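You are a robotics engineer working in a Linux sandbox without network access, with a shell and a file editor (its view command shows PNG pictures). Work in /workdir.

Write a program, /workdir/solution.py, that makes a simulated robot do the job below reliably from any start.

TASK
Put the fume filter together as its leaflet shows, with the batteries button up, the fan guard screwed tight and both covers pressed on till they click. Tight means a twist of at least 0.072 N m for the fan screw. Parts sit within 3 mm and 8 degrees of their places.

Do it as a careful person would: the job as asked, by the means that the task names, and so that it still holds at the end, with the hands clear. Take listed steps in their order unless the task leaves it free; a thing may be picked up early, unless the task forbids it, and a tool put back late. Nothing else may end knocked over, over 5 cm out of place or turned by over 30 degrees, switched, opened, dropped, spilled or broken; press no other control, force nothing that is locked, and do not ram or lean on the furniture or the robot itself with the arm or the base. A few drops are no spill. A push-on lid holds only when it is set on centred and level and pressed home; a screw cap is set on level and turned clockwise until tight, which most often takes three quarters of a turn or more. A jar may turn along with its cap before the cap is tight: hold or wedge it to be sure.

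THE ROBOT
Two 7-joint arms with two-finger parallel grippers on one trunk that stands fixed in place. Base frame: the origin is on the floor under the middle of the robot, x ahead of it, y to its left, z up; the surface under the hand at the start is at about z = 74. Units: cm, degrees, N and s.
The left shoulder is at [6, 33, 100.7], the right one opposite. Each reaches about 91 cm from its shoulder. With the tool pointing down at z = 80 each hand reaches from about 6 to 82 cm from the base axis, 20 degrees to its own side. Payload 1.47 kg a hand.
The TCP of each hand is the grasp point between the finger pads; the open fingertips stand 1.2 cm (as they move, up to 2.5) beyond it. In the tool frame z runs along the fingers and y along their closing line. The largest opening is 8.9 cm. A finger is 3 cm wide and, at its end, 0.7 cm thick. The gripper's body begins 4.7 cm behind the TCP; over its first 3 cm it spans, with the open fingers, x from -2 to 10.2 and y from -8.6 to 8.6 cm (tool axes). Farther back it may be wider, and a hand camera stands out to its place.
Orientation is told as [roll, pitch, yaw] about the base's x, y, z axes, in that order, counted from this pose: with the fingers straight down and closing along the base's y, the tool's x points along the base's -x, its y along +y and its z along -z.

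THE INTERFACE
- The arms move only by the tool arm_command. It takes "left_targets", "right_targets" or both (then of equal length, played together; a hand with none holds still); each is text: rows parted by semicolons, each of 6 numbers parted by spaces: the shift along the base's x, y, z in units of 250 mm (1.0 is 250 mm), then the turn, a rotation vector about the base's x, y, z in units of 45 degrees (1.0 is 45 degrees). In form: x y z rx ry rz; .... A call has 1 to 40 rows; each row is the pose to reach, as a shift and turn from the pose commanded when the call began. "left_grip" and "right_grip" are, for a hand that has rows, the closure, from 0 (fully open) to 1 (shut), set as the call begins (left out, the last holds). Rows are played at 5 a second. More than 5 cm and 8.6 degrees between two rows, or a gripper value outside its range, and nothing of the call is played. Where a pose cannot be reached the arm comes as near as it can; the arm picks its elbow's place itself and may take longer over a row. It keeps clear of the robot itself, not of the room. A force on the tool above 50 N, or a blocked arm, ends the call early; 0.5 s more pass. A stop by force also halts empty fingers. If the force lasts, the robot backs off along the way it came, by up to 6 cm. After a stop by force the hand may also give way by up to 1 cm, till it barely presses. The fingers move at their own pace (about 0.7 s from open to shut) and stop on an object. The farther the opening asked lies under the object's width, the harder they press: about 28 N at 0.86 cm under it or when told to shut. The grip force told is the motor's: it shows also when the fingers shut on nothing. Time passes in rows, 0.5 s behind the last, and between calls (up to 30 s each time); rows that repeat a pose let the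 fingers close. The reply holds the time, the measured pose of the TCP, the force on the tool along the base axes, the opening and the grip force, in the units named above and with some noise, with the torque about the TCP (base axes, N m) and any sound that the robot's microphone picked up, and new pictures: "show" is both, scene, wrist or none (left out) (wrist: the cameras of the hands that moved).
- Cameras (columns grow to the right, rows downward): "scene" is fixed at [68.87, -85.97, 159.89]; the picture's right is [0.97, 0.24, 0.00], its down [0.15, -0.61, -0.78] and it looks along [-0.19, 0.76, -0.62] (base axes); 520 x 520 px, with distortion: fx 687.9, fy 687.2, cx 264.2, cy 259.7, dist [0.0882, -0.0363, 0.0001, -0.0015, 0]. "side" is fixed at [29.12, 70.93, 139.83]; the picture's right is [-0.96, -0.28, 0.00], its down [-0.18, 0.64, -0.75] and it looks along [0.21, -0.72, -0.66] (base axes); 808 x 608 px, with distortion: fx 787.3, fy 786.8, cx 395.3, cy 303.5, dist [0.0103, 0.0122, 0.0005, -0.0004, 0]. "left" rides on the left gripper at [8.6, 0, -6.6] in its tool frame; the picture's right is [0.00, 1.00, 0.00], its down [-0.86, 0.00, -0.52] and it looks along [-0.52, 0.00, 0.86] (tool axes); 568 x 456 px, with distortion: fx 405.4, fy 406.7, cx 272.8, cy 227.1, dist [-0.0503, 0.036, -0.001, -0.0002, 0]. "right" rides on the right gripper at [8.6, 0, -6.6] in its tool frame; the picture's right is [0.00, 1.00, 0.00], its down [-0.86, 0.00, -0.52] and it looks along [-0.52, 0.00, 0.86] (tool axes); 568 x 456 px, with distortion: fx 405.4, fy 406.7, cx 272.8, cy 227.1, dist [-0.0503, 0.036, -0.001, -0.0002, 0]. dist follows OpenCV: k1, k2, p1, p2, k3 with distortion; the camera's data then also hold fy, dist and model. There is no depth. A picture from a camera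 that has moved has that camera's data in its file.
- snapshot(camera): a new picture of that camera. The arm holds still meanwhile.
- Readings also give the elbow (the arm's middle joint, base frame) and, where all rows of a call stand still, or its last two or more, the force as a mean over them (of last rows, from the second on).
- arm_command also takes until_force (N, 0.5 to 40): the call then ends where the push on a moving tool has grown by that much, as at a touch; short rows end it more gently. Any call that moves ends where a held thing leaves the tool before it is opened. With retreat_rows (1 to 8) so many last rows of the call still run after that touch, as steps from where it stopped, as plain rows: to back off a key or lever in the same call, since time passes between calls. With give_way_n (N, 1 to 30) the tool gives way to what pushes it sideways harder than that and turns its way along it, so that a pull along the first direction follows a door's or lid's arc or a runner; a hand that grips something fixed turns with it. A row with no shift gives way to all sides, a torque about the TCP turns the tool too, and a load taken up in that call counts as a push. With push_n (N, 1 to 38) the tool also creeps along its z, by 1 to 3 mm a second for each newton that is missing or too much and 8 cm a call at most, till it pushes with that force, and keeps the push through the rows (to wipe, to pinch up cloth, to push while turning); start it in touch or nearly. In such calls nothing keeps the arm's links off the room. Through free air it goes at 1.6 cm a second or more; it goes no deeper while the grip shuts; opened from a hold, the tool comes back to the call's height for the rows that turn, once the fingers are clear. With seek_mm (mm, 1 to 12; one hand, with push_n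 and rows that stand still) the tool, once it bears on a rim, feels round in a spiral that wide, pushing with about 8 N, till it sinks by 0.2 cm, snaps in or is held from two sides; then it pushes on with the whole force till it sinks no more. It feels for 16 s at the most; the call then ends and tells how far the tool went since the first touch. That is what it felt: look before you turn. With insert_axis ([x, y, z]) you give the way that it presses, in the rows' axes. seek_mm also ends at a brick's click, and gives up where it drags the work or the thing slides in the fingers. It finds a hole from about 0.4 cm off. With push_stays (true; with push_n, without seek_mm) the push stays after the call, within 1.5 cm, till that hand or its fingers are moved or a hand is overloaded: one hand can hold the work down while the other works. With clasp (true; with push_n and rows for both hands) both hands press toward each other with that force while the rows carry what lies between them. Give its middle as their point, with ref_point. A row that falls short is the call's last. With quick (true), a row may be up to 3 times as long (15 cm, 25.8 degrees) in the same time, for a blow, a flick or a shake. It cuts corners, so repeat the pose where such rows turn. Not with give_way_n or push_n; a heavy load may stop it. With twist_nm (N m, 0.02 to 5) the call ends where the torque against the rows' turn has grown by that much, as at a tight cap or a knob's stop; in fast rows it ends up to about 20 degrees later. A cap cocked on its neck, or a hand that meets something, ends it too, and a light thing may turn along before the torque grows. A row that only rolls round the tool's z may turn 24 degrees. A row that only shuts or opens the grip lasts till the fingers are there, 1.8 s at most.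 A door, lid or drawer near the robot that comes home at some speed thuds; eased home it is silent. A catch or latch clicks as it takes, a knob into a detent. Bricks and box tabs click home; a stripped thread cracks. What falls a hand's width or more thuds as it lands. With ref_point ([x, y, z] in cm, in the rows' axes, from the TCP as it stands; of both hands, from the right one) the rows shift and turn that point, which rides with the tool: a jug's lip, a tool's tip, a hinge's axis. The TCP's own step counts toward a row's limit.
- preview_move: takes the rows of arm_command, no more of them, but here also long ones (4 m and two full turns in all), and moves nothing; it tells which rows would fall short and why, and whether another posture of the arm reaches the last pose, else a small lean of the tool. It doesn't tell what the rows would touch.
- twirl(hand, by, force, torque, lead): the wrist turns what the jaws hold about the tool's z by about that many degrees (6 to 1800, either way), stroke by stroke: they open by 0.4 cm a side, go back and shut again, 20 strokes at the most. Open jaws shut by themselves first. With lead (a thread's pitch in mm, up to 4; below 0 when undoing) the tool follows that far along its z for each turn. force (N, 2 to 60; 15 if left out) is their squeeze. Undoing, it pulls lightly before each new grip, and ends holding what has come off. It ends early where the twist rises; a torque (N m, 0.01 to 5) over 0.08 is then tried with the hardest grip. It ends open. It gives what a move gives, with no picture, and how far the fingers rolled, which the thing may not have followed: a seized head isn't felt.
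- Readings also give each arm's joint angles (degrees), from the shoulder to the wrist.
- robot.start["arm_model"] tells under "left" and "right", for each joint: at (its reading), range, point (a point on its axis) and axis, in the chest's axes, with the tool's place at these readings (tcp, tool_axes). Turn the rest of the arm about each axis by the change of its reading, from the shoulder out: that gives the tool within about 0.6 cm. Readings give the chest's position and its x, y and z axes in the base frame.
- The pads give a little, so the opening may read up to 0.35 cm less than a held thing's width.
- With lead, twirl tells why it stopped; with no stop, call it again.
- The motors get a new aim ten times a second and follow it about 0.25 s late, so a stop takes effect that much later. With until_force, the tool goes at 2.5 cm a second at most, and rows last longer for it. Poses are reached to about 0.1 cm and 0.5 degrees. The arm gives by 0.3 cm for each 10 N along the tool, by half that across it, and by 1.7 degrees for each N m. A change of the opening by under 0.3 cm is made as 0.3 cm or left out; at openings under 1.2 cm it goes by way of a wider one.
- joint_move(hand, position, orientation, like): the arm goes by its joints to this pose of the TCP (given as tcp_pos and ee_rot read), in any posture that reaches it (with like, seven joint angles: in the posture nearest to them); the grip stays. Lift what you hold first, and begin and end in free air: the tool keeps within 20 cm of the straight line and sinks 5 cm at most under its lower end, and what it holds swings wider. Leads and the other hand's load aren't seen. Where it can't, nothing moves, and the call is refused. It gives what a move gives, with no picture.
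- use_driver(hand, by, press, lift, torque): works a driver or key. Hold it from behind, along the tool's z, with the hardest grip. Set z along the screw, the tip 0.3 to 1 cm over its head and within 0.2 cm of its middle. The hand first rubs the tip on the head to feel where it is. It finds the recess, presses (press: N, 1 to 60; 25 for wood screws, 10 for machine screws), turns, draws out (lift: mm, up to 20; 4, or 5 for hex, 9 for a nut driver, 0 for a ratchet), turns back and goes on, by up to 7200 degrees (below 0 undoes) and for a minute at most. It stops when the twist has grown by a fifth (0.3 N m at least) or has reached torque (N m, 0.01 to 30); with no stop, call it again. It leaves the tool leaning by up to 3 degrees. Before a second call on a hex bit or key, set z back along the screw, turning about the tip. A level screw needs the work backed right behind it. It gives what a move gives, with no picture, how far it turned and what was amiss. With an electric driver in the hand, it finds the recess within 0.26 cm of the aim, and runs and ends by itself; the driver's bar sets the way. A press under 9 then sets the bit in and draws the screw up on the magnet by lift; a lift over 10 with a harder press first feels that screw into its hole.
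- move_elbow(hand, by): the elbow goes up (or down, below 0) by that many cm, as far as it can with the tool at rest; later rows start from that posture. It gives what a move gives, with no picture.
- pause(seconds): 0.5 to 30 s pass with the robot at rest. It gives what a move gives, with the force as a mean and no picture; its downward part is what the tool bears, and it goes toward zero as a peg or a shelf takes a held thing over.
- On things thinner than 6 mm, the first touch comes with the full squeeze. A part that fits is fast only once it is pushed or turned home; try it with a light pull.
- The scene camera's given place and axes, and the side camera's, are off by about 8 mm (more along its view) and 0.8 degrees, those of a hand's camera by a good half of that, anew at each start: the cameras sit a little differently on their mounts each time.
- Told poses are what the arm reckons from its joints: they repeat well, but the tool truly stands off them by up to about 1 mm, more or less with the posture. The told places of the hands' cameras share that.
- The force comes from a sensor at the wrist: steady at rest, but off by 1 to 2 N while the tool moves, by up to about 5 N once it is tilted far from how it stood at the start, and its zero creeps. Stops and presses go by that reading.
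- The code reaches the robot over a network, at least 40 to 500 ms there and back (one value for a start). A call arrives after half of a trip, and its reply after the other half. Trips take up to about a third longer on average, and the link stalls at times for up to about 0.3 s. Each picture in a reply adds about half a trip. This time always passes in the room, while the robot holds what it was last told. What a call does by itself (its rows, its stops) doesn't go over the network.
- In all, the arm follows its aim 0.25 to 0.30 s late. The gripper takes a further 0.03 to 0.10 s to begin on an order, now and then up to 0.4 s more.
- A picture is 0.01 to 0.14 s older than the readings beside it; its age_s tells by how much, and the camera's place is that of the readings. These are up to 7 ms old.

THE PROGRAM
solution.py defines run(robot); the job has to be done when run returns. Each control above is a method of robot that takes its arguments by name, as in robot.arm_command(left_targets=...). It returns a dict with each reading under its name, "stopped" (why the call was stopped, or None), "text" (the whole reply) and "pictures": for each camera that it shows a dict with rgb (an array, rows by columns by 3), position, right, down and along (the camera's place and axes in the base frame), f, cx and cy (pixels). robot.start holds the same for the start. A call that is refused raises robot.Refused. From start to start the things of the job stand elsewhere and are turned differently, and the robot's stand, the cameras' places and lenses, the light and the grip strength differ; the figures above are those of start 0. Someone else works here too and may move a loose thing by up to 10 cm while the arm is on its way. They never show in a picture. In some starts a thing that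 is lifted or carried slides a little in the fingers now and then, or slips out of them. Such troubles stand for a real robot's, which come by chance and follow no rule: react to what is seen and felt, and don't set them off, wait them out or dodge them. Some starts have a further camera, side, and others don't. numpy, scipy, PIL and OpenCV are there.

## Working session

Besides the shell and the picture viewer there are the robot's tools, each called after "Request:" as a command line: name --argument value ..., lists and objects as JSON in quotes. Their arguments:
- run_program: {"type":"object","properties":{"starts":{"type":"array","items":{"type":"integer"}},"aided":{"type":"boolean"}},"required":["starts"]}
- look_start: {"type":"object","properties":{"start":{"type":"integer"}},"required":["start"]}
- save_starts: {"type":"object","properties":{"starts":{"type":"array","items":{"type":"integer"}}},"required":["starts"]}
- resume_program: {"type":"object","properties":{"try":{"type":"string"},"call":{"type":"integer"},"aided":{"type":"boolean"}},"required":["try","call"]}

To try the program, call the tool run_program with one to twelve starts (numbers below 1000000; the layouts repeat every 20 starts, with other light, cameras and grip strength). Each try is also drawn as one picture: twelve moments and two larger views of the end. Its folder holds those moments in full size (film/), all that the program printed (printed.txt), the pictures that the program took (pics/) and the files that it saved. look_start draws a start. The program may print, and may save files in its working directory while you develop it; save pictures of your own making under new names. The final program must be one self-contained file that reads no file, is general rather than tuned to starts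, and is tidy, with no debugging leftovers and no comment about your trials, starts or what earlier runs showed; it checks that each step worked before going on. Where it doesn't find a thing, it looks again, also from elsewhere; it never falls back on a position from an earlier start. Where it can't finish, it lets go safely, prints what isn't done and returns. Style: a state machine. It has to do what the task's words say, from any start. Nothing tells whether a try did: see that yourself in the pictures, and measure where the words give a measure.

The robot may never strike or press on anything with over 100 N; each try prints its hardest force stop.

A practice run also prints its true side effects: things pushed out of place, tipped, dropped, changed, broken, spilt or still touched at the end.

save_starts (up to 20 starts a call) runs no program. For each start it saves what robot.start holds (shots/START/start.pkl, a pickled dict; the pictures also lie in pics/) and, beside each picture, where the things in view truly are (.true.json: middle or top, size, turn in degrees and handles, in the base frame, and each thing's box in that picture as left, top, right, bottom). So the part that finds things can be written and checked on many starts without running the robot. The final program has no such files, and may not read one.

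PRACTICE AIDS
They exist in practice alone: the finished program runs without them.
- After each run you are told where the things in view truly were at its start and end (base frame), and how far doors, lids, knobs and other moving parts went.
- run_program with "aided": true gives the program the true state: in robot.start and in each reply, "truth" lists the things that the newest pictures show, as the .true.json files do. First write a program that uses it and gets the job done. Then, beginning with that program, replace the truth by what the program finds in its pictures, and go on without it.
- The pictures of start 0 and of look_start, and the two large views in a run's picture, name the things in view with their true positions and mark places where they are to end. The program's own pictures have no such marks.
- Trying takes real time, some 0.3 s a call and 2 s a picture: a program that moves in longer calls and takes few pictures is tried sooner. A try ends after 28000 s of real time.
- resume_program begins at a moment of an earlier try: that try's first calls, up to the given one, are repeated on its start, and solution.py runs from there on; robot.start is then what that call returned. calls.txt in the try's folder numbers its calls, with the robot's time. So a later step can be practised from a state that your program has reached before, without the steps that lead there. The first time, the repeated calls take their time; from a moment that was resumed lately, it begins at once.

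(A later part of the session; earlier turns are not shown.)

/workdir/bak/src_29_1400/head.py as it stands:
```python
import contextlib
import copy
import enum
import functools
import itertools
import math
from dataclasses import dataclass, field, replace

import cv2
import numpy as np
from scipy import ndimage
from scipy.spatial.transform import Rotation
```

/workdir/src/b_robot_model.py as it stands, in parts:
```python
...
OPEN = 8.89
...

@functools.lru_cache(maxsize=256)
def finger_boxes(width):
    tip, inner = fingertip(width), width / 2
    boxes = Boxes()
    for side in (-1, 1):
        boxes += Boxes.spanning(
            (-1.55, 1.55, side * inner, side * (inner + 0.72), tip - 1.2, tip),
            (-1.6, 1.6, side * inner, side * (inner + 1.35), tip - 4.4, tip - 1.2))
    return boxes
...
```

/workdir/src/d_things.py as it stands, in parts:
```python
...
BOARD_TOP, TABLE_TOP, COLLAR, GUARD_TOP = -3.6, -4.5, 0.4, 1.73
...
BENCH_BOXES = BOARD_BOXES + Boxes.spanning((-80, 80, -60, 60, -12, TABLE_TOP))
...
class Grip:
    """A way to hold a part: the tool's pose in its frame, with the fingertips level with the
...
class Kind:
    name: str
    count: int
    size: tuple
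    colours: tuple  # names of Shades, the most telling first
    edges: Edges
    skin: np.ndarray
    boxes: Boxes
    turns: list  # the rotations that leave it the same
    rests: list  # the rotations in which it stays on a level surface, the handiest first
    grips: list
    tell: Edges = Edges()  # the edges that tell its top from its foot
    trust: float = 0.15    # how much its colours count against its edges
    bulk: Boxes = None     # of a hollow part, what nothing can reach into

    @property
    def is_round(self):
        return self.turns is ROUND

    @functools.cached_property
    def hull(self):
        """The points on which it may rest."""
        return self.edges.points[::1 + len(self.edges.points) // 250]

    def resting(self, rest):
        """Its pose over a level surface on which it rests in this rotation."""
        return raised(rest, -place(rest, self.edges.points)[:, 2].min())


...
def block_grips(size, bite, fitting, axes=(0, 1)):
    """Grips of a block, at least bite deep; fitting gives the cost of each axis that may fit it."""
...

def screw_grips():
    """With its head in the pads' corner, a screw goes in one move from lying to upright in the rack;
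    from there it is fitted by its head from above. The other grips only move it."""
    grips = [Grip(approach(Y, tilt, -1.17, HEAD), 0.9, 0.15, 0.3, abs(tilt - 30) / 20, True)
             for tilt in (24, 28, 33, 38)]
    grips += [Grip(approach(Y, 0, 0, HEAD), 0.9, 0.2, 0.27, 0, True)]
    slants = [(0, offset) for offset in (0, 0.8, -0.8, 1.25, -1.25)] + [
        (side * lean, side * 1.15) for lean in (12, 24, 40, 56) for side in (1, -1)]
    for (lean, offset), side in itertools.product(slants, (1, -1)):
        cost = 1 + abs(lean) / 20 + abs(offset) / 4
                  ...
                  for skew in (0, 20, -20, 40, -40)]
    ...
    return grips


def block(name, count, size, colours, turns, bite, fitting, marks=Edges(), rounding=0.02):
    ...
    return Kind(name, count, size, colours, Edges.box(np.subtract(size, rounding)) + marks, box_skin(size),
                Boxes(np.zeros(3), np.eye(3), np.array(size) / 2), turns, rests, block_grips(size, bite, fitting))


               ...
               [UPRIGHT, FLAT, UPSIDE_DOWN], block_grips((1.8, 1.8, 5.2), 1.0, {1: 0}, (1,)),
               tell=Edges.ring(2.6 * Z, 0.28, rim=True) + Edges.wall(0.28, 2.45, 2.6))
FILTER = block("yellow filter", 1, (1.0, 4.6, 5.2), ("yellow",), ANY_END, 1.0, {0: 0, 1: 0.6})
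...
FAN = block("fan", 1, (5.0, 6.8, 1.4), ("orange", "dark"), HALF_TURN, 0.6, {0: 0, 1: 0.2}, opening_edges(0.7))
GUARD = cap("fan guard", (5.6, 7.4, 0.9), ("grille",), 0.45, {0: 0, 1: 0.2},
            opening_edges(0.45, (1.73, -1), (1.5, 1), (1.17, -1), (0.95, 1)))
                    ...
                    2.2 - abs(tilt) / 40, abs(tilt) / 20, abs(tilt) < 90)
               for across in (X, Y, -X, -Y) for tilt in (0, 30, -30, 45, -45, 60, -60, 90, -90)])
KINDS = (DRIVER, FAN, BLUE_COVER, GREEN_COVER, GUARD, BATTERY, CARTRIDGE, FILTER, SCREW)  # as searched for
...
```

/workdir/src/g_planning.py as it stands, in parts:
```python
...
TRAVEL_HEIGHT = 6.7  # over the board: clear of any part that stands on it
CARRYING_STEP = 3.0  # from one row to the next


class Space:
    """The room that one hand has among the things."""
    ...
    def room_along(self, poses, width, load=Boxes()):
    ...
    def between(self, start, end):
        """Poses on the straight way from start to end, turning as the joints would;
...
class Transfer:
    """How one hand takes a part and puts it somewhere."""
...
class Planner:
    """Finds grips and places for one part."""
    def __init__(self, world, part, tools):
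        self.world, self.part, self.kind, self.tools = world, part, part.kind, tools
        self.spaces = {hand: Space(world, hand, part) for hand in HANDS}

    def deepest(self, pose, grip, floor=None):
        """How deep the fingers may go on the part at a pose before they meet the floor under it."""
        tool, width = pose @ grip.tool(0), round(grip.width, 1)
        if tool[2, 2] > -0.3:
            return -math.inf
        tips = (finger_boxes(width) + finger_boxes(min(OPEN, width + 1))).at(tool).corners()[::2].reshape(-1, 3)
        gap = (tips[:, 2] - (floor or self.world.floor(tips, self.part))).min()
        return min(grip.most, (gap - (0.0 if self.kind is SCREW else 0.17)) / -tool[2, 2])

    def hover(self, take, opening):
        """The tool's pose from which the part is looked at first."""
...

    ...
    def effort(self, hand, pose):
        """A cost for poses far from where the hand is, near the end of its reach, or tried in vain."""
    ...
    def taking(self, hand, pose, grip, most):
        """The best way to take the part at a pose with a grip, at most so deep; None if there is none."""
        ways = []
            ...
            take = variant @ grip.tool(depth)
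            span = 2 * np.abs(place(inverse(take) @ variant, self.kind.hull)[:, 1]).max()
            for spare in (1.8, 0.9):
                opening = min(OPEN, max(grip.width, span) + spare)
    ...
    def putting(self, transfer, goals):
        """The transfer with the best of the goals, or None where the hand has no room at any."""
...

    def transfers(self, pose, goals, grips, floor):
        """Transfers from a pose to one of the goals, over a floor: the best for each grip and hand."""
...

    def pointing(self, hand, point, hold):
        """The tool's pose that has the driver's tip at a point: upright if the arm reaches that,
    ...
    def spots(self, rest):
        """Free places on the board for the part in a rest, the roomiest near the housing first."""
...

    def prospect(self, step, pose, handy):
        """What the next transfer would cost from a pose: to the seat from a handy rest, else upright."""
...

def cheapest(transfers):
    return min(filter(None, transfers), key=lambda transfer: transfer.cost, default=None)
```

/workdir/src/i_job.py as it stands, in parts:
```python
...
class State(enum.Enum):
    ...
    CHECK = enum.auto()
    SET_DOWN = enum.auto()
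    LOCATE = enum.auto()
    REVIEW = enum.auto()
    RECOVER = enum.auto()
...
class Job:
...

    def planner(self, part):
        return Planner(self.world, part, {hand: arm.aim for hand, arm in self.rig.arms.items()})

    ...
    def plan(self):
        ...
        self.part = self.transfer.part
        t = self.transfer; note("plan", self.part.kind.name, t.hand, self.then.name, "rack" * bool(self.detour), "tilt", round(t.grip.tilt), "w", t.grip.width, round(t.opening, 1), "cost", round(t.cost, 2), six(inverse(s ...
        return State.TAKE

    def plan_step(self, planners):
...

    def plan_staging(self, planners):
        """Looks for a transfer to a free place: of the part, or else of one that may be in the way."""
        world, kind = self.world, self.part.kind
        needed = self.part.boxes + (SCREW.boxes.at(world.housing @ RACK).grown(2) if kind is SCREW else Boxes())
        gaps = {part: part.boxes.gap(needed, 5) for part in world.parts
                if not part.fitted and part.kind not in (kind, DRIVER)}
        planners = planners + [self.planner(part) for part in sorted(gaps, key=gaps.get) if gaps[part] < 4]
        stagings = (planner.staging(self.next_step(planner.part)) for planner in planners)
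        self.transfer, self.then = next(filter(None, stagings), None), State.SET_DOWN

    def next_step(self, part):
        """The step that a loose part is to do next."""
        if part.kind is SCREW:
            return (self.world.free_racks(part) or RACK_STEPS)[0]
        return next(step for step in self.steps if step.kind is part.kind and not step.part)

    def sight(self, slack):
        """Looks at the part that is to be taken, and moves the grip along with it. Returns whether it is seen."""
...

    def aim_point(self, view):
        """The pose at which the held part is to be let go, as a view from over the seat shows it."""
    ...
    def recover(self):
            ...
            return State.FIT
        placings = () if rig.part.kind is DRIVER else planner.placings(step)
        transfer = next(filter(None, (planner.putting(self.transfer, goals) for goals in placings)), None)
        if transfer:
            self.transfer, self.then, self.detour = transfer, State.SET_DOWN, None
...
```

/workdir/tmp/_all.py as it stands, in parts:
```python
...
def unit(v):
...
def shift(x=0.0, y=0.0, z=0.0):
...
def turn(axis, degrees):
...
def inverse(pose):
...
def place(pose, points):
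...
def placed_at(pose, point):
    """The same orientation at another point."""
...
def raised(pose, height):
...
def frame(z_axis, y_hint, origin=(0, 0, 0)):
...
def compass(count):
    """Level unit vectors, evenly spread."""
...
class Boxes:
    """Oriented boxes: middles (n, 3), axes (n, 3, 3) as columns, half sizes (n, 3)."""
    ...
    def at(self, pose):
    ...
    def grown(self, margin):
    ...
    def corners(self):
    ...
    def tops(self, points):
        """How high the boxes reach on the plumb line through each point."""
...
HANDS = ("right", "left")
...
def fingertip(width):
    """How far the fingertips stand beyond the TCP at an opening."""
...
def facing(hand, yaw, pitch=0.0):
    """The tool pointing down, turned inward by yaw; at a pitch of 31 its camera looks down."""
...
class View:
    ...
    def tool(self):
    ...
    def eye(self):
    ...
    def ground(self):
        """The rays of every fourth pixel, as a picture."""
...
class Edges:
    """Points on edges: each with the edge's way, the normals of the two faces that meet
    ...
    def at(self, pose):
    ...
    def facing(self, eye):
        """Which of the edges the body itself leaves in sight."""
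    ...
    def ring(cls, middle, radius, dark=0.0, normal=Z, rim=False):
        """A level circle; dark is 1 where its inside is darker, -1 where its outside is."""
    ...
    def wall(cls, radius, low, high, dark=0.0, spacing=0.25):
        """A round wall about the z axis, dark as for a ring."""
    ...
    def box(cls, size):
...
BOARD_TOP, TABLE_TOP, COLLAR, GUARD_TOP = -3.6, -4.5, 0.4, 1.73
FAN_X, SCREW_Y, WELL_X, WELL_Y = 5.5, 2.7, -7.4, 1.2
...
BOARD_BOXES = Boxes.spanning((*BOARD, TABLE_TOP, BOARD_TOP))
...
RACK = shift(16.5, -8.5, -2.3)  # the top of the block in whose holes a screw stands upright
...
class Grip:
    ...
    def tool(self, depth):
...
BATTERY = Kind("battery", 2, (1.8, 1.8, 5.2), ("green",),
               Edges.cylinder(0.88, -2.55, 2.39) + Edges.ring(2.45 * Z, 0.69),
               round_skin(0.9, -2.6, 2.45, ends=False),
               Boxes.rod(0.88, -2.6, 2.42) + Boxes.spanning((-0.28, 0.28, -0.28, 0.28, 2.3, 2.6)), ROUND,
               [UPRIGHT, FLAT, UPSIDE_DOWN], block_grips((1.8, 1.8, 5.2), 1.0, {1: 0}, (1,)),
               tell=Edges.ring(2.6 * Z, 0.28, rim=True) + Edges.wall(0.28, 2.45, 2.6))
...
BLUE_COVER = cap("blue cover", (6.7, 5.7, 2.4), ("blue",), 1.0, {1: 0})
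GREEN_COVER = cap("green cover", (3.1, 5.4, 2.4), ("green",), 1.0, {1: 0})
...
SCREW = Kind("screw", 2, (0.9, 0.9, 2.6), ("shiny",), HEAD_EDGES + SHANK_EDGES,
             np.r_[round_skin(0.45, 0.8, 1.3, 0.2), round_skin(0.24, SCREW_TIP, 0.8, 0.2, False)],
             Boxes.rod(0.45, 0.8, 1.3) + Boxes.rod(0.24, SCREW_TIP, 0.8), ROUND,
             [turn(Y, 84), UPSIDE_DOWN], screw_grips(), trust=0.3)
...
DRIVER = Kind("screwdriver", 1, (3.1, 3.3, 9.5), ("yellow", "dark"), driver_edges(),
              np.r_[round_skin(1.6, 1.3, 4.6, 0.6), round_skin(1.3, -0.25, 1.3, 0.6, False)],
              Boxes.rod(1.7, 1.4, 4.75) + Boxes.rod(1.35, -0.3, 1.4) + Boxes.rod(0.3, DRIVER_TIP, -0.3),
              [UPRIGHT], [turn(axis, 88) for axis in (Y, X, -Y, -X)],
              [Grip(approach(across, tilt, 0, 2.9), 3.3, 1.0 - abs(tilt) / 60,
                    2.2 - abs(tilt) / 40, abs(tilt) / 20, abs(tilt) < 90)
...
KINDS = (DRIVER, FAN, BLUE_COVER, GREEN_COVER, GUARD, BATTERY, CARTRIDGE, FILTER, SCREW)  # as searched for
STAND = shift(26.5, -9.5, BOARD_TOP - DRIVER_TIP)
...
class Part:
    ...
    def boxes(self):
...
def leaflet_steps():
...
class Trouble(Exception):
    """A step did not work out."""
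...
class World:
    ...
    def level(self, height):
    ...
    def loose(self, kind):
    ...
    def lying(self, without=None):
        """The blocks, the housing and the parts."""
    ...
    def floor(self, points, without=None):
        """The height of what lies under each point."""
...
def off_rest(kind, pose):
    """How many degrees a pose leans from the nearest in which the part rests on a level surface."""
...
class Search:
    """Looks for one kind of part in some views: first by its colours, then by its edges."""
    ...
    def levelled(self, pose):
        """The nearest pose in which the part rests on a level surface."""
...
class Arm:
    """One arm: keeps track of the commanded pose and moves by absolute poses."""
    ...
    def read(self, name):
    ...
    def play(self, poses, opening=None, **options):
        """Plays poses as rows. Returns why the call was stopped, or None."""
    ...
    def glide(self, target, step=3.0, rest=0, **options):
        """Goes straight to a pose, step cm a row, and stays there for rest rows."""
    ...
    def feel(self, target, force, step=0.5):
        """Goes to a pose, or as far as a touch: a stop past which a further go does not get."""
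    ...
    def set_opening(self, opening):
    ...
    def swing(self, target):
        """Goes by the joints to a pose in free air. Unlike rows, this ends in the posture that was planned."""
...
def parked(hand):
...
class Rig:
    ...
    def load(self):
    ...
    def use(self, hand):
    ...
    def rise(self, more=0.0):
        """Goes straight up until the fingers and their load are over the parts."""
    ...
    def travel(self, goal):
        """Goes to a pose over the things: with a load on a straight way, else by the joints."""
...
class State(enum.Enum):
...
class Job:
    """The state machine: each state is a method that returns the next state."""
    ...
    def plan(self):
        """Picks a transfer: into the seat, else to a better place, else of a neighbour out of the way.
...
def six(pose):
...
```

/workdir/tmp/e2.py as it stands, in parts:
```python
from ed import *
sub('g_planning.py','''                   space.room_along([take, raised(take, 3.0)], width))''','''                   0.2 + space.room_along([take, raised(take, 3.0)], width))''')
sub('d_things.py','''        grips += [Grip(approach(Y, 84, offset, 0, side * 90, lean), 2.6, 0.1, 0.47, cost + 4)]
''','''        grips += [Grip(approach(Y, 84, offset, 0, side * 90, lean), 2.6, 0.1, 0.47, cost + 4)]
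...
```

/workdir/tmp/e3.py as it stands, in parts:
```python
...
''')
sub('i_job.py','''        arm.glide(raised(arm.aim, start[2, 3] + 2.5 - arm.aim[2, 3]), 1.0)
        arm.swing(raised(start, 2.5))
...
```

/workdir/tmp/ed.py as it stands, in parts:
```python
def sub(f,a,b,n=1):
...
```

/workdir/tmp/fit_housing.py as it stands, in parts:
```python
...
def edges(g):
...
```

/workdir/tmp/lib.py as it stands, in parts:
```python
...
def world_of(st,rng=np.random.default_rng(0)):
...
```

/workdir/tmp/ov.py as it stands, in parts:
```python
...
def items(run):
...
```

```bash
cd /workdir/tmp; cat > mc.py <<'E'
"""mc.py seed count [kinds]: drops parts in simulated benches and runs the planner's chain"""
from rp import *
import time
RES=0.05
def field(w,without):
    B=(w.lying(without)+BOARD_BOXES.at(w.housing)).at(inverse(w.housing))
    im=np.full((int(70/RES),int(110/RES)),TABLE_TOP,np.float32)
    for c in sorted(B.corners(),key=lambda c:c[:,2].max()):
        cv2.fillConvexPoly(im,cv2.convexHull(np.round((c[:,:2]+(55,35))/RES).astype(np.int32)),float(c[:,2].max()))
    return im
def skin(kind):
    P=[]
    for m,a,h in zip(kind.boxes.middles,kind.boxes.axes,kind.boxes.halves):
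        g=np.stack(np.meshgrid(*[np.linspace(-1,1,max(2,int(2*x/0.3)+1)) for x in h]),-1).reshape(-1,3)
        P.append(m+(g[(np.abs(g)==1).any(1)]*h)@a.T)
    if kind.is_round or kind is DRIVER: P=[kind.edges.points]+([place(shift(z=z),0.88*compass(24)) for z in np.arange(-2.5,2.4,.3)] if kind is BATTERY else [])
    return np.concatenate(P)
SK={k:skin(k) for k in KINDS}; COM={SCREW:0.25*Z,DRIVER:2*Z,BLUE_COVER:.35*Z,GREEN_COVER:.25*Z}
def settle(kind,pose,im,rng):
    P=SK[kind]; com=COM.get(kind,0*Z)
    def drop(pose):
        q=place(pose,P); ij=np.round((q[:,:2]+(55,35))/RES).astype(int)
        g=q[:,2]-im[np.clip(ij[:,1],0,im.shape[0]-1),np.clip(ij[:,0],0,im.shape[1]-1)]
        return raised(pose,-g.min()),q[g<g.min()+.03]-g.min()*Z
    pose,C=drop(pose); h=place(pose,com)[2]; idle=0
    for it in range(1500):
        c=C[rng.integers(len(C))]; ax=np.cross(Z,place(pose,com)-c); ax=unit(ax)+rng.normal(size=3)*(.5,.5,.2)
        t=shift(*c)@turn(ax,rng.choice([.3,1,3]))@shift(*-c)@pose
        if rng.random()<.1: t=shift(*rng.normal(size=2)*.03)@t
        t,D=drop(t); k=place(t,com)[2]
        if k<h-1e-4: pose,C,h,idle=t,D,k,0
        else: idle+=1
        if idle>60: break
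    return pose
def case(seed,kinds=None):
    rng=np.random.default_rng(seed); st=int(rng.choice([s for s in range(20) if glob.glob(f'/workdir/shots/{s}/pics/*.true.json')]))
    w=world_of(st,rng); w.leaflet=w.housing@shift(0,14.3,TABLE_TOP)@turn(X,62)
    w.parts.append(Part(DRIVER,w.housing@STAND@turn(Z,5)))
    job=Job.__new__(Job); job.world=w; job.steps=leaflet_steps(); job.detour=None; job.setbacks=0; job.survey_due=99; job.located=None; job.part=job.transfer=None; job.redone=0
    class A: pass
    job.rig=A(); job.rig.arms={h:A() for h in HANDS}
    for h in HANDS: job.rig.arms[h].aim=parked(h)
    ks=[i for i,s in enumerate(job.steps) if not kinds or s.kind.name.split()[-1] in kinds or s.kind.name.split()[0] in kinds]
    k=rng.choice(ks)
    for s in job.steps[:k]:
        if not w.loose(s.kind): return None
        p=w.loose(s.kind)[0]; p.pose=w.housing@s.seat; p.fitted=True; s.part=p; s.tight=k>9
    s=job.steps[k]
    if not w.loose(s.kind): return None
    part=w.loose(s.kind)[0]; im=field(w,part); kind=s.kind
    for other in w.loose(kind)[1:]:
        if kind is not SCREW: other.fitted=True
        else: w.parts.remove(other)
    a=place(inverse(w.housing),part.pose[:3,3]); b=s.seat[:3,3]
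    if kind is SCREW: a,b=[(a,RACK[:3,3]),(RACK[:3,3],b)][rng.integers(2)]
    if kind is DRIVER: b=np.array([FAN_X,0,0])
    xy=(a+(b-a)*rng.random()**1.5)[:2]+rng.normal(size=2)*3.5
    if xy[1]>20 or (xy[1]>11.5 and abs(xy[0])<24): return None
    R=np.eye(4); R[:3,:3]=Rotation.random(random_state=seed).as_matrix()
    if rng.random()<.4: R=turn(Z,rng.uniform(0,360))@turn(X,rng.normal()*15)@kind.rests[0]
    pose=settle(kind,placed_at(R,np.r_[xy,20]),im,rng)
    part.pose=w.housing@pose
    S=Search.__new__(Search); S.world,S.kind,S.without=w,kind,part
    if off_rest(kind,part.pose)<3: part.pose=S.levelled(part.pose)
    return job,part,st
def chain(job):
    w=job.world; out=[]
    for _ in range(7):
        try: job.plan()
        except Trouble as e: return False,out
        t=job.transfer; out.append((job.part.kind.name,job.then.name,round(t.grip.tilt),round(t.cost,1)))
        if job.then in (State.FIT,State.DRIVE) and not job.detour: return True,out
        job.part.pose=w.housing@(job.detour.seat if job.detour else t.goal)
    return False,out
if __name__=='__main__':
    import collections; N=collections.Counter(); F=collections.Counter(); T=collections.Counter(); L=collections.Counter()
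    for seed in (range(int(sys.argv[1]),int(sys.argv[1])+int(sys.argv[2])) if sys.argv[1]!='list' else map(int,sys.argv[2].split(','))):
        c=case(seed,sys.argv[3:])
        if not c: continue
        job,part,st=c; p=inverse(job.world.housing)@part.pose; t0=time.time(); off=off_rest(part.kind,part.pose)
        ok,out=chain(job); n=part.kind.name; N[n]+=1; T[n]+=time.time()-t0; L[n]+=len(out)
        if not ok: F[n]+=1; print(seed,n,p[:3,3].round(1),'up',p[2,:3].round(2),'off',round(off),out[:3],flush=True)
    for n in N: print(n,F[n],'/',N[n],'t',round(T[n]/N[n],1),'len',round(L[n]/N[n],1))
E
(OMP_NUM_THREADS=1 timeout 500 python3 mc.py 0 150 > mc0.txt 2>&1 &  OMP_NUM_THREADS=1 timeout 500 python3 mc.py 1000 150 > mc1.txt 2>&1; wait); cat mc0.txt mc1.txt | cut -c1-170
```

```text
1 fan guard [10.9  2.2  3.2] up [-0.71 -0.5  -0.49] off 45 []
14 screwdriver [14.2  1.8 -2.3] up [-0.98  0.03  0.21] off 10 []
16 fan guard [33.7 -1.1 -3.3] up [ 0.24  0.03 -0.97] off 14 []
71 carbon cartridge [-4.4 -8.8 -1. ] up [ 0.75  0.62 -0.23] off 42 []
77 screwdriver [23.1 -8.3 -2.2] up [-0.    0.99  0.12] off 5 []
80 screw [ 27.3 -12.7  -3.2] up [ 0.64 -0.76  0.1 ] off 0 []
85 battery [-1.  13.8 -3.6] up [0.84 0.55 0.  ] off 0 []
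103 carbon cartridge [-4.1 -7.4 -1. ] up [-0.81 -0.5   0.31] off 36 [('blue cover', 'SET_DOWN', 20, np.float64(4.3))]
113 battery [-4.6 -5.  -2.1] up [0.41 0.88 0.23] off 14 [('screw', 'SET_DOWN', 84, np.float64(9.0))]
114 screw [ 2.4 -4.9 -3.2] up [-0.87 -0.48  0.1 ] off 0 []
115 screw [  3.6 -20.1  -2.3] up [ 0.  0. -1.] off 0 [('blue cover', 'SET_DOWN', 0, np.float64(0.6))]
122 screwdriver [21.8 -8.5 -2.3] up [-1.   -0.01  0.09] off 3 []
126 battery [-6.8 -5.8 -2.7] up [-0.65  0.76  0.  ] off 0 []
136 battery [-3.9  6.5 -2.7] up [-0.11  0.99  0.  ] off 0 [('screw', 'SET_DOWN', 95, np.float64(4.2))]
1012 carbon cartridge [-11.9  -0.5  -0.7] up [-0.46 -0.86  0.2 ] off 30 []
1025 screwdriver [23.1 -8.5 -1. ] up [ 0.52 -0.83 -0.22] off 35 []
1028 screwdriver [17.4 -1.5 -2.2] up [0.   0.99 0.11] off 5 [('screwdriver', 'SET_DOWN', 60, np.float64(3.6)), ('screwdriver', 'SET_DOWN', 45, np.float64(2.7)), ('screwdr
1044 battery [-11.1   1.3  -2.7] up [-0.95 -0.32  0.  ] off 0 [('carbon cartridge', 'SET_DOWN', 0, np.float64(0.4))]
1051 screwdriver [18.9 -9.4 -0.9] up [ 0.03  0.96 -0.28] off 19 [('screwdriver', 'SET_DOWN', 60, np.float64(3.7)), ('screwdriver', 'SET_DOWN', 45, np.float64(2.7)), ('scr
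1075 screwdriver [ 22.9 -11.2  -2.2] up [-0.    0.99  0.11] off 4 []
1092 battery [-10.7   6.7  -2.7] up [ 0.14 -0.99 -0.  ] off 0 [('carbon cartridge', 'SET_DOWN', 0, np.float64(0.5))]
1094 screw [18.5 -7.  -2.4] up [-0.68 -0.02 -0.73] off 43 []
1108 fan [ 8.7 -8.  -2.9] up [-0. -0. -1.] off 0 []
```

```bash
cd /workdir/tmp; python3 - <<'E'
import json,glob
T={}
for f in glob.glob('/workdir/shots/0/pics/*.true.json'):
    for t in json.load(open(f))['things']: T[t['name'],tuple(t['centre'])]=t
for k,t in T.items(): print(k,t.get('size'),t.get('yaw'),t.get('tilt'))
E
cat > x_drag.py <<'E'
def things(robot, key):
    out = {}
    for cam in ("scene", "right"):
        for t in robot.snapshot(camera=cam).get("truth") or ():
            if key in t["name"]: out[tuple(t["centre"])] = t
    return list(out.values())
def run(robot):
    arm = Arm(robot, "right"); left = Arm(robot, "left"); left.swing(parked("left")); arm.swing(parked("right"))
    arm.set_opening(0)
    def drag(key, way, push, pick=None, half=None, yaw=90):
        ts = [t for t in things(robot, key) if "driver" not in t["name"]]
        t = min(ts, key=lambda t: np.linalg.norm(np.subtract(t["centre"][:2], pick))) if pick is not None else ts[0]
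        c = np.array(t["centre"]); top = c + (half if half else t["size"][2] / 2) * Z
        pose = placed_at(facing("right", yaw), top + fingertip(0) * Z)
        arm.swing(raised(pose, 9)); arm.glide(raised(pose, 1.0), 2); arm.feel(raised(pose, -1), 1.5, 0.2)
        z0, f0 = arm.tool[2, 3] - pose[2, 3], arm.read("force")
        st = arm.glide(shift(*way) @ arm.aim, 0.3, **({"push_n": push} if push else {}))
        z1, f1 = arm.tool[2, 3] - pose[2, 3], arm.read("force")
        arm.glide(raised(arm.aim, 9), 1.5)
        u = min(things(robot, key), key=lambda u: np.linalg.norm(np.subtract(u["centre"], c + 0.5 * np.array(way))))
        print(key, way, push, "z", round(z0, 2), round(z1, 2), f0, f1, "moved", np.round(np.subtract(u["centre"], c), 2), "yaw", t["yaw"], u["yaw"], "tilt", t["tilt"], u["tilt"], (st or "")[:60])
        return u["centre"][:2]
    for key, half in (("fan screw", 0.4), ("fan guard", None), ("green battery cover", None), ("filter fan", None)):
        p = None
        for way, push in (((-2.5, 0, 0), 3), ((0, 2.5, 0), 0), ((2.5, -2.5, 0), 2)):
            try: p = drag(key, way, push, p, half)
            except Exception as e: print(key, "ERR", e)
    print([(t["name"], t["centre"]) for t in things(robot, "housing")])
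E
python3 build.py dev x_drag.py
```

```text
('green battery', (44.2, -1.2, 77.5)) [1.8, 1.8, 5.2] -69.0 0
('green battery', (44.0, 34.9, 77.5)) [1.8, 1.8, 5.2] 62.0 0
('yellow dust filter', (50.5, 34.0, 77.5)) [1.0, 4.6, 5.2] -90.0 0
('carbon cartridge', (64.4, 24.1, 77.5)) [1.6, 4.6, 5.2] 36.0 0
('carbon cartridge', (56.8, 28.6, 77.5)) [1.6, 4.6, 5.2] 92.0 0
('filter fan', (44.7, 8.3, 75.6)) [5.0, 6.8, 1.4] 59.0 0
('fan guard', (54.6, -18.8, 75.3)) [5.6, 7.4, 0.9] -33.0 0
('fan screw', (39.8, -14.3, 75.2)) [0.9, 0.9, 2.6] 149.0 83
('fan screw', (63.5, -1.5, 75.2)) [0.9, 0.9, 2.6] -1.0 83
('green battery cover', (64.3, 31.6, 76.1)) [3.1, 5.4, 2.4] 49.0 0
('blue cartridge cover', (56.4, 22.2, 76.1)) [6.7, 5.7, 2.4] -67.0 0
('stubby screwdriver', (47.0, -18.6, 79.7)) [9.5, 3.6, 3.3] 95.0 83
('fume filter housing', (56.5, 7.5, 76.9)) [18.4, 8.0, 4.0] -90.0 0
('fume filter parts board', (51.0, 7.5, 75.9)) [66.0, 33.0, 3.9] -90.0 0
('folded teal t-shirt', (52.6, 59.1, 76.9)) [28.6, 37.2, 2.0] -89.0 0
('folded teal t-shirt', (54.3, 59.6, 74.9)) [28.6, 37.2, 2.0] -91.0 0
2800 lines
```

Request:
run_program --starts '[0]' --aided true

```text
start 0: the program ran to its end; ended at 120 s after 101 calls; force stops 0; side effects: none; picture: runs/054_start0/film.png
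truly, at the start (base frame, cm): green battery middle [44.2, -1.2, 77.5], turned -69.0 degrees; green battery middle [44.0, 34.9, 77.5], turned 62.0 degrees; yellow dust filter middle [50.5, 34.0, 77.5], turned -90.0 degrees; carbon cartridge middle [64.4, 24.1, 77.5], turned 36.0 degrees; carbon cartridge middle [56.8, 28.6, 77.5], turned 92.0 degrees; filter fan middle [44.7, 8.3, 75.6], turned 59.0 degrees; fan guard middle [54.6, -18.8, 75.3], turned -33.0 degrees; fan screw middle [39.8, -14.3, 75.2], turned 149.0 degrees; fan screw middle [63.5, -1.5, 75.2], turned -1.0 degrees; green battery cover middle [64.3, 31.6, 76.1], turned 49.0 degrees; blue cartridge cover middle [56.4, 22.2, 76.1], turned -67.0 degrees; stubby screwdriver middle [47.0, -18.6, 79.7], turned 95.0 degrees; fume filter housing middle [56.5, 7.5, 76.9], turned -90.0 degrees; fume filter parts board middle [51.0, 7.5, 75.9], turned -90.0 degrees; folded teal t-shirt middle [52.6, 59.1, 76.9], turned -89.0 degrees; folded teal t-shirt middle [54.3, 59.6, 74.9], turned -91.0 degrees
truly, at the end (base frame, cm): green battery middle [43.2, -1.0, 77.5], turned -70.0 degrees; green battery middle [43.8, 35.1, 77.5], turned 61.0 degrees; yellow dust filter middle [50.3, 34.1, 77.5], turned -91.0 degrees; carbon cartridge middle [63.9, 23.9, 77.5], turned 35.0 degrees; carbon cartridge middle [56.4, 28.5, 77.5], turned 91.0 degrees; filter fan middle [43.7, 8.1, 75.6], turned 57.0 degrees; fan guard middle [54.7, -20.8, 75.3], turned -35.0 degrees; fan screw middle [37.9, -14.0, 75.2], turned 170.0 degrees; fan screw middle [62.5, -1.7, 75.2], turned -2.0 degrees; green battery cover middle [64.0, 31.4, 76.1], turned 48.0 degrees; blue cartridge cover middle [55.9, 22.1, 76.1], turned -69.0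 degrees; fume filter parts board middle [50.2, 7.6, 75.9], turned -91.0 degrees; fume filter housing middle [55.7, 7.5, 76.9], turned -91.0 degrees; stubby screwdriver middle [45.4, -18.6, 79.7], turned 67.0 degrees; fume filter leaflet middle [81.0, 8.2, 87.3], turned -93.0 degrees; folded teal t-shirt middle [52.6, 59.1, 76.9], turned -89.0 degrees
fan screw (-2.5, 0, 0) 3 z 0.19 0.0 [-0.1, 0.2, 0.4] [0.0, 0.3, 0.1] moved [-1.3  0.1  0. ] yaw 149.0 -160.0 tilt 83 83 
fan screw (0, 2.5, 0) 0 z 0.22 0.25 [-0.2, 0.2, 0.5] [0.1, 0.4, 0.3] moved [0. 0. 0.] yaw -160.0 -159.0 tilt 83 83 
fan screw (2.5, -2.5, 0) 2 z 0.2 -0.16 [-0.3, 0.0, 0.9] [-1.8, 1.2, 1.1] moved [ 0.7 -0.1  0. ] yaw -159.0 172.0 tilt 83 84 
fan guard (-2.5, 0, 0) 3 z 0.06 0.23 [0.0, 0.3, 0.5] [7.2, -1.8, 5.3] moved [-1.9  0.   0. ] yaw -33.0 -35.0 tilt 0 0 
fan guard (0, 2.5, 0) 0 z 0.04 0.08 [-0.2, 0.2, 0.5] [-0.1, 0.3, 0.2] moved [0.  0.1 0. ] yaw -35.0 -35.0 tilt 0 0 
fan guard (2.5, -2.5, 0) 2 z 0.06 0.04 [-1.3, 0.3, 2.7] [-0.8, 1.2, 3.1] moved [ 2.  -2.1  0. ] yaw -35.0 -35.0 tilt 0 0 
green battery cover ERR the arm does not reach there
green battery cover ERR the arm does not reach there
green battery cover ERR the arm does not reach there
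filter fan (-2.5, 0, 0) 3 z -0.08 -0.09 [-0.3, 0.3, 0.5] [0.9, 0.1, 3.5] moved [-2.4  0.   0. ] yaw 58.0 58.0 tilt 0 0 
filter fan (0, 2.5, 0) 0 z -0.08 -0.08 [-0.4, 0.3, 0.6] [-0.8, -0.2, 1.8] moved [-0.1  2.   0. ] yaw 58.0 57.0 tilt 0 0 
filter fan (2.5, -2.5, 0) 2 z -0.09 -0.09 [-0.2, 0.4, 0.5] [-0.3, 1.1, 2.8] moved [ 2.3 -2.4  0. ] yaw 57.0 57.0 tilt 0 0 
[('fume filter housing', [55.7, 7.5, 76.9])]
```

```bash
cd /workdir/tmp; cat ed.py; cat > e_2.py <<'E'
from ed import *
sub('d_things.py','''    bulk: Boxes = None     # of a hollow part, what nothing can reach into
''','''    bulk: Boxes = None     # of a hollow part, what nothing can reach into
    spares: tuple = ()     # more grips, for a part that has fallen into an awkward place
''')
sub('d_things.py','''def screw_grips():''','''def spare_grips(size, bite, middle=0.0):
    """Grips of a block from all sides, also askew or by a corner."""
    grips, points = [], Edges.box(size).points
    for axis, side, tilt in itertools.product(range(3), (1, -1), range(0, 360, 15)):
        way = frame(np.eye(3)[axis - 1], side * np.eye(3)[axis]) @ turn(Y, tilt)
        sideways, _, along = place(inverse(way), points).T
        for share, skew in itertools.product((0, 0.5, -0.5, 1, -1), (0, 14, -14)):
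            offset = share * (sideways.max() + 0.4)
            near = along[np.abs(sideways - offset) < 1.2].min()
            grips.append(Grip(shift(z=middle) @ way @ shift(offset) @ turn(Z, skew), size[axis], near + bite,
                              min(near + 2.2, along.min() + 4.5), abs(share) + abs(skew) / 14))
    return grips


def screw_grips():''')
sub('d_things.py','''turns, rests, block_grips(size, bite, fitting))''','''turns, rests, block_grips(size, bite, fitting),
                spares=spare_grips(size, bite))''')
sub('d_things.py','''               tell=Edges.ring(2.6 * Z, 0.28, rim=True) + Edges.wall(0.28, 2.45, 2.6))''','''               tell=Edges.ring(2.6 * Z, 0.28, rim=True) + Edges.wall(0.28, 2.45, 2.6),
               spares=spare_grips((1.8, 1.8, 5.2), 1.1))''')
sub('d_things.py','''for tilt in (0, 30, -30, 45, -45, 60, -60, 90, -90)])''','''for tilt in (0, 30, -30, 45, -45, 60, -60, 90, -90)],
              spares=[grip for grip in spare_grips((3.2, 3.2, 2.6), 1.8, 2.8) if grip.width > 3])''')
between('g_planning.py','    def deepest(self, pose','    def hover(','''    def deepest(self, pose, grip, floor=None):
        """How deep the fingers may go on the part at a pose before they meet the floor under it."""
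        tool, width = pose @ grip.tool(0), round(grip.width, 1)
        if tool[2, 2] > -0.3:
            return -math.inf
        tips = place(tool, tip_corners(width))
        gap = (tips[:, 2] - (floor or self.ground.tops(tips))).min()
        return min(grip.most, (gap - (0.0 if self.kind is SCREW else 0.17)) / -tool[2, 2])

''')
sub('g_planning.py','''        self.spaces = {hand: Space(world, hand, part) for hand in HANDS}
''','''        self.spaces = {hand: Space(world, hand, part) for hand in HANDS}
        self.ground = world.lying(part) + BENCH_BOXES.at(world.housing)
''')
sub('b_robot_model.py','''@functools.lru_cache(maxsize=256)
def hand_boxes''','''@functools.lru_cache(maxsize=256)
def tip_corners(width):
    """The corners of the fingertips, at an opening and at a slightly wider one."""
    return (finger_boxes(width) + finger_boxes(min(OPEN, width + 1))).corners()[::2].reshape(-1, 3)


@functools.lru_cache(maxsize=256)
def hand_boxes''')
between('g_planning.py','    def transfers(self','    def pointing(','''    def takings(self, pose, grips, goal, floor):
        """For each grip and hand, the best way to take the part at a pose for a goal over a floor."""
        for grip in sorted(grips, key=lambda grip: grip.cost):
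            most = self.deepest(goal, grip, self.world.level(floor))
            if most >= grip.least:
                yield from filter(None, (self.taking(hand, pose, grip, most) for hand in HANDS))

    def fitting(self, step, pose=None):
        """The best transfer straight to a step's seat, or None."""
        goal = self.world.housing @ raised(step.seat, step.fall)
        goals = [goal @ spin for spin in self.kind.turns if spin[2, 2] > 0]
        takings = self.takings(self.part.pose if pose is None else pose,
                               [grip for grip in self.kind.grips if grip.fits], goal, step.floor)
        return cheapest(self.putting(transfer, goals) for transfer in takings)

''')
between('g_planning.py','    def prospect(self','def cheapest','''    def turned(self, spot, rest):
        """The part's poses on a spot, in a rest."""
        return [spot @ turn(Z, yaw) @ self.kind.resting(rest) for yaw in range(0, 360, 30)]

    def prospect(self, step, spot, pose):
        """What the next transfer would cost from a pose on a spot: from a handy rest to the seat, else to a
        rest that is nearer upright."""
        if abs(pose[2, 2] - self.kind.rests[0][2, 2]) < 0.5:
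            transfer = self.fitting(step, pose)
        else:
            groups = [self.turned(spot, rest) for rest in self.kind.rests if 0.5 < rest[2, 2] - pose[2, 2] < 1.5]
            transfer = first(self.putting(transfer, goals) for goals in groups
                             for transfer in self.takings(pose, self.kind.grips, goals[0], BOARD_TOP))
        return transfer.cost if transfer else math.inf

    def placings(self, step, rest):
        """For each free spot, the poses in a rest in which the part would be good to be had there."""
        period = 12 if abs(rest[2, 2]) < 0.99 else 1 if self.kind.is_round else 6
        for spot in self.spots(rest):
            poses = self.turned(spot, rest)
            costs = [self.prospect(step, spot, pose) for pose in poses[:period]]
            good = [pose for pose, cost in zip(poses, itertools.cycle(costs)) if cost < min(costs) + 0.5]
            if good:
                yield good

    def staging(self, step):
        """A transfer to a free place from which the part is better to be had, or None."""
        board = raised(self.world.housing, BOARD_TOP)
        for grips, rest in itertools.product((self.kind.grips, self.kind.spares), self.kind.rests):
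            takings = list(self.takings(self.part.pose, grips, board @ self.kind.resting(rest), BOARD_TOP))
            takings = sorted(takings, key=lambda transfer: transfer.cost)[:60]
            for goals in self.placings(step, rest) if takings else ():
                puttings = filter(None, (self.putting(transfer, goals) for transfer in takings))
                if transfer := cheapest(itertools.islice(puttings, 6)):
                    return transfer
        return None

    def dragging(self):
        """The best way to drag the part toward more room, with the shut fingertips on its top; or None."""
        points, core, drags = place(self.part.pose, self.kind.hull), self.part.boxes.grown(-0.15), []
        top = points[points[:, 2] > points[:, 2].max() - 0.15].mean(0)
        handy = place(self.world.housing, (0, -12, BOARD_TOP))
        for way in DRAG * compass(16):
            path = [shift(*share * way) for share in (0, 0.1, 0.3, 0.6, 1)]
            gaps = [core.at(moved).gap(self.ground, 0.05) for moved in path]
            if min(gaps) < gaps[0] - 0.04:
                continue
            cost = unit(top - handy) @ unit(way) - core.at(path[-1]).gap(self.spaces["right"].things)
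            for hand, yaw, pitch, lead in itertools.product(HANDS, range(0, 360, 30), (0, 25, -15), (0, 0.5)):
                touch = placed_at(facing(hand, yaw, pitch), top + lead * unit(way)) @ shift(z=-fingertip(0))
                room = self.spaces[hand].room_along([moved @ touch for moved in path[::2] + [shift(z=3)]], 0)
                if room > 0.1:
                    drags.append(Transfer(hand, self.part, None, self.part.pose, touch, 0.0,
                                          cost - room + lead + abs(pitch) / 30 + self.effort(hand, touch),
                                          inverse(self.world.housing) @ path[-1] @ self.part.pose))
        return cheapest(drags)


def first(transfers):
    return next(filter(None, transfers), None)


''')
sub('g_planning.py','CARRYING_STEP = 3.0  # from one row to the next\n','CARRYING_STEP = 3.0  # from one row to the next\nDRAG = 3.0           # how far a part is dragged at a time\n')
sub('g_planning.py','''            span = 2 * np.abs(place(inverse(take) @ variant, self.kind.hull)[:, 1]).max()
''','''            sideways, across, _ = np.abs(place(inverse(take) @ variant, self.kind.hull)).T
            span = 2 * across[sideways < 2.5].max()
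''')
between('i_job.py','    def plan_staging(self','    def next_step','''    def plan_staging(self, planners):
        """Looks for a transfer to a free place: of the part, or else of one that is in the way; else for a drag."""
        world, kind, step = self.world, self.part.kind, self.next_step(self.part)
        self.transfer, self.then = first(planner.staging(step) for planner in planners), State.SET_DOWN
        if self.transfer:
            return
        needed = self.part.boxes + (SCREW.boxes.at(world.housing @ RACK).grown(2) if kind is SCREW else Boxes())
        gaps = {part: part.boxes.gap(needed, 7) for part in world.parts
                if not part.fitted and part is not self.part and part.kind is not DRIVER}
        near = [part for part in sorted(gaps, key=gaps.get) if gaps[part] < 6]
        if near and self.planner(self.part, near).staging(step):
            self.transfer = first(self.planner(part).staging(self.next_step(part)) for part in near)
        if not self.transfer:
            self.transfer, self.then = planners[0].dragging(), State.DRAG

''')
sub('i_job.py','''    def planner(self, part):
        return Planner(self.world, part, {hand: arm.aim for hand, arm in self.rig.arms.items()})''','''    def planner(self, part, gone=()):
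        """A planner for a part, on the bench as it is or as it would be with some other parts gone."""
        world = copy.copy(self.world)
        world.parts = [other for other in world.parts if other not in gone]
        return Planner(world if gone else self.world, part, {hand: arm.aim for hand, arm in self.rig.arms.items()})''')
sub('i_job.py','''        placings = () if rig.part.kind is DRIVER else planner.placings(step)
        transfer = next(filter(None, (planner.putting(self.transfer, goals) for goals in placings)), None)
''','''        transfer = first(planner.putting(self.transfer, goals) for rest in rig.part.kind.rests
                         if rig.part.kind is not DRIVER for goals in planner.placings(step, rest))
''')
sub('i_job.py','''    SET_DOWN = enum.auto()
''','''    SET_DOWN = enum.auto()
    DRAG = enum.auto()
''')
sub('i_job.py','''"tilt", round(t.grip.tilt), "w", t.grip.width,''','''"tilt", t.grip and round(t.grip.tilt), "spare" * (t.grip in t.part.kind.spares), "w", t.grip and t.grip.width,''')
sub('i_job.py','''six(t.goal))  #DEV
        return State.TAKE
''','''six(t.goal))  #DEV
        return State.DRAG if self.then is State.DRAG else State.TAKE
''')
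sub('i_job.py','''    def aim_point(self''','''    def drag(self):
        """Drags a part that cannot be gripped where it lies, with the shut fingertips on its top."""
        transfer, rig = self.transfer, self.rig
        way = (self.world.housing @ transfer.goal - transfer.pose)[:3, 3]
        rig.use(transfer.hand)
        arm = self.arm
        self.world.mishaps.append(transfer)
        arm.set_opening(0)
        rig.travel(self.planner(self.part).hover(transfer.take, 0))
        self.sight(1.0)
        if arm.feel(raised(transfer.take, 0.6), 4, 1.0):
            raise Trouble("the fingers met something")
        arm.feel(raised(transfer.take, -0.6), 2, 0.15)
        arm.play([arm.aim] * 3, push_n=2)
        arm.glide(shift(*way) @ arm.aim, 0.3, push_n=2)
        self.part.pose = shift(*way / 2) @ self.part.pose
        self.setbacks += 0.5
        rig.rise()
        arm.set_opening(OPEN)
        return State.LOCATE

    def aim_point(self''')
E
python3 e_2.py; sed -i 's/round(t.grip.tilt),round(t.cost,1))/t.grip and round(t.grip.tilt),"spare"*(t.grip in t.part.kind.spares),round(float(t.cost),1))/' mc.py
python3 - <<'E'
s=open('/workdir/tmp/mc.py').read()
s=s.replace("""        job.part.pose=w.housing@(job.detour.seat if job.detour else t.goal)
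""","""        job.part.pose=w.housing@(job.detour.seat if job.detour else t.goal)
        if job.then is State.DRAG:
            k=job.part.kind; g=t.goal
            if k is SCREW and g[2,2]<-.9: g=placed_at(turn(Y,84),g[:3,3])
            job.part.pose=w.housing@settle(k,g,field(w,job.part),np.random.default_rng(0))
            S=Search.__new__(Search); S.world,S.kind,S.without=w,k,job.part
            if off_rest(k,job.part.pose)<3: job.part.pose=S.levelled(job.part.pose)
""")
s=s.replace("if rng.random()<.4:","if rng.random()<(.7 if kind in (FAN,GUARD,BLUE_COVER,GREEN_COVER) else .3):")
s=s.replace("        if not ok: F[n]+=1; print(seed,","        F[n]+=not ok\n        if not ok or any(o[1]=='DRAG' or o[3] for o in out): print('ok  ' if ok else 'FAIL',round(time.time()-t0),seed,").replace("out[:3],flush","' '.join(f'{o[0][:3]}:{o[1][:3]}{o[2]}{o[3][:1]}' for o in out),flush")
open('/workdir/tmp/mc.py','w').write(s)
E
(OMP_NUM_THREADS=1 timeout 550 python3 mc.py list 1,14,16,71,77,80,85,103,113,114,115,122 > mc0.txt 2>&1 &  OMP_NUM_THREADS=1 timeout 550 python3 mc.py list 126,136,1012,1025,1028,1044,1051,1075,1092,1094,1108 > mc1.txt 2>&1; wait); cat mc0.txt mc1.txt | cut -c1-170
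```

```text
def sub(f,a,b,n=1):
    p='/workdir/src/'+f; s=open(p).read(); assert s.count(a)>=1,(f,a); open(p,'w').write(s.replace(a,b,n))
def between(f,a,z,b):
    """replace from the start of a up to (not including) z"""
    p='/workdir/src/'+f; s=open(p).read(); i=s.index(a); j=s.index(z,i+1) if z else len(s); open(p,'w').write(s[:i]+b+s[j:])
ok   4 1 fan guard [10.9  2.2  3.2] up [-0.71 -0.5  -0.49] off 45 fan:SET90s fan:SET45 fan:FIT0
ok   2 14 screwdriver [14.2  1.8 -2.3] up [-0.98  0.03  0.21] off 10 scr:SET135s scr:FIT60
ok   1 71 carbon cartridge [-4.4 -8.8 -1. ] up [ 0.75  0.62 -0.23] off 42 car:SET15s car:FIT0
ok   2 77 screwdriver [23.1 -8.3 -2.2] up [-0.    0.99  0.12] off 5 scr:SET75s scr:FIT45
ok   7 80 screw [ 27.3 -12.7  -3.2] up [ 0.64 -0.76  0.1 ] off 0 scr:DRANone scr:SET84 scr:FIT28 scr:FIT0
ok   9 85 battery [-1.  13.8 -3.6] up [0.84 0.55 0.  ] off 0 bat:SET120s bat:SET60 bat:FIT0
FAIL 1 103 carbon cartridge [-4.1 -7.4 -1. ] up [-0.81 -0.5   0.31] off 36 
ok   5 113 battery [-4.6 -5.  -2.1] up [0.41 0.88 0.23] off 14 bat:SET90s bat:SET35 bat:FIT0
ok   2 114 screw [ 2.4 -4.9 -3.2] up [-0.87 -0.48  0.1 ] off 0 scr:DRANone scr:FIT33 scr:FIT0
ok   4 115 screw [  3.6 -20.1  -2.3] up [ 0.  0. -1.] off 0 scr:DRANone scr:FIT33 scr:FIT0
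ok   1 122 screwdriver [21.8 -8.5 -2.3] up [-1.   -0.01  0.09] off 3 scr:DRANone scr:FIT45
fan guard 0 / 2 t 3.6 len 3.5
screwdriver 0 / 3 t 1.6 len 2.0
carbon cartridge 1 / 2 t 1.0 len 1.0
screw 0 / 3 t 4.2 len 3.3
battery 0 / 2 t 7.0 len 3.0
ok   7 126 battery [-6.8 -5.8 -2.7] up [-0.65  0.76  0.  ] off 0 bat:SET90s bat:SET45 bat:FIT0
ok   8 136 battery [-3.9  6.5 -2.7] up [-0.11  0.99  0.  ] off 0 bat:SET90s bat:SET60 bat:FIT0
ok   2 1012 carbon cartridge [-11.9  -0.5  -0.7] up [-0.46 -0.86  0.2 ] off 30 car:SET60s car:FIT0
ok   1 1025 screwdriver [23.1 -8.5 -1. ] up [ 0.52 -0.83 -0.22] off 35 scr:SET60s scr:FIT45
FAIL 77 1028 screwdriver [17.4 -1.5 -2.2] up [0.   0.99 0.11] off 5 scr:DRANone scr:DRANone scr:DRANone scr:DRANone scr:DRANone scr:DRANone scr:DRANone
ok   6 1044 battery [-11.1   1.3  -2.7] up [-0.95 -0.32  0.  ] off 0 bat:SET90s bat:SET35 bat:FIT0
ok   1 1075 screwdriver [ 22.9 -11.2  -2.2] up [-0.    0.99  0.11] off 4 scr:SET75s scr:FIT60
ok   6 1092 battery [-10.7   6.7  -2.7] up [ 0.14 -0.99 -0.  ] off 0 bat:SET90s bat:SET60 bat:FIT0
ok   29 1094 screw [18.5 -7.  -2.4] up [-0.68 -0.02 -0.73] off 43 scr:DRANone scr:SET84 scr:FIT28 scr:FIT0
battery 0 / 4 t 6.8 len 3.0
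carbon cartridge 0 / 1 t 1.6 len 2.0
screwdriver 1 / 4 t 20.0 len 3.2
screw 0 / 1 t 28.8 len 4.0
fan 0 / 1 t 3.7 len 4.0
```

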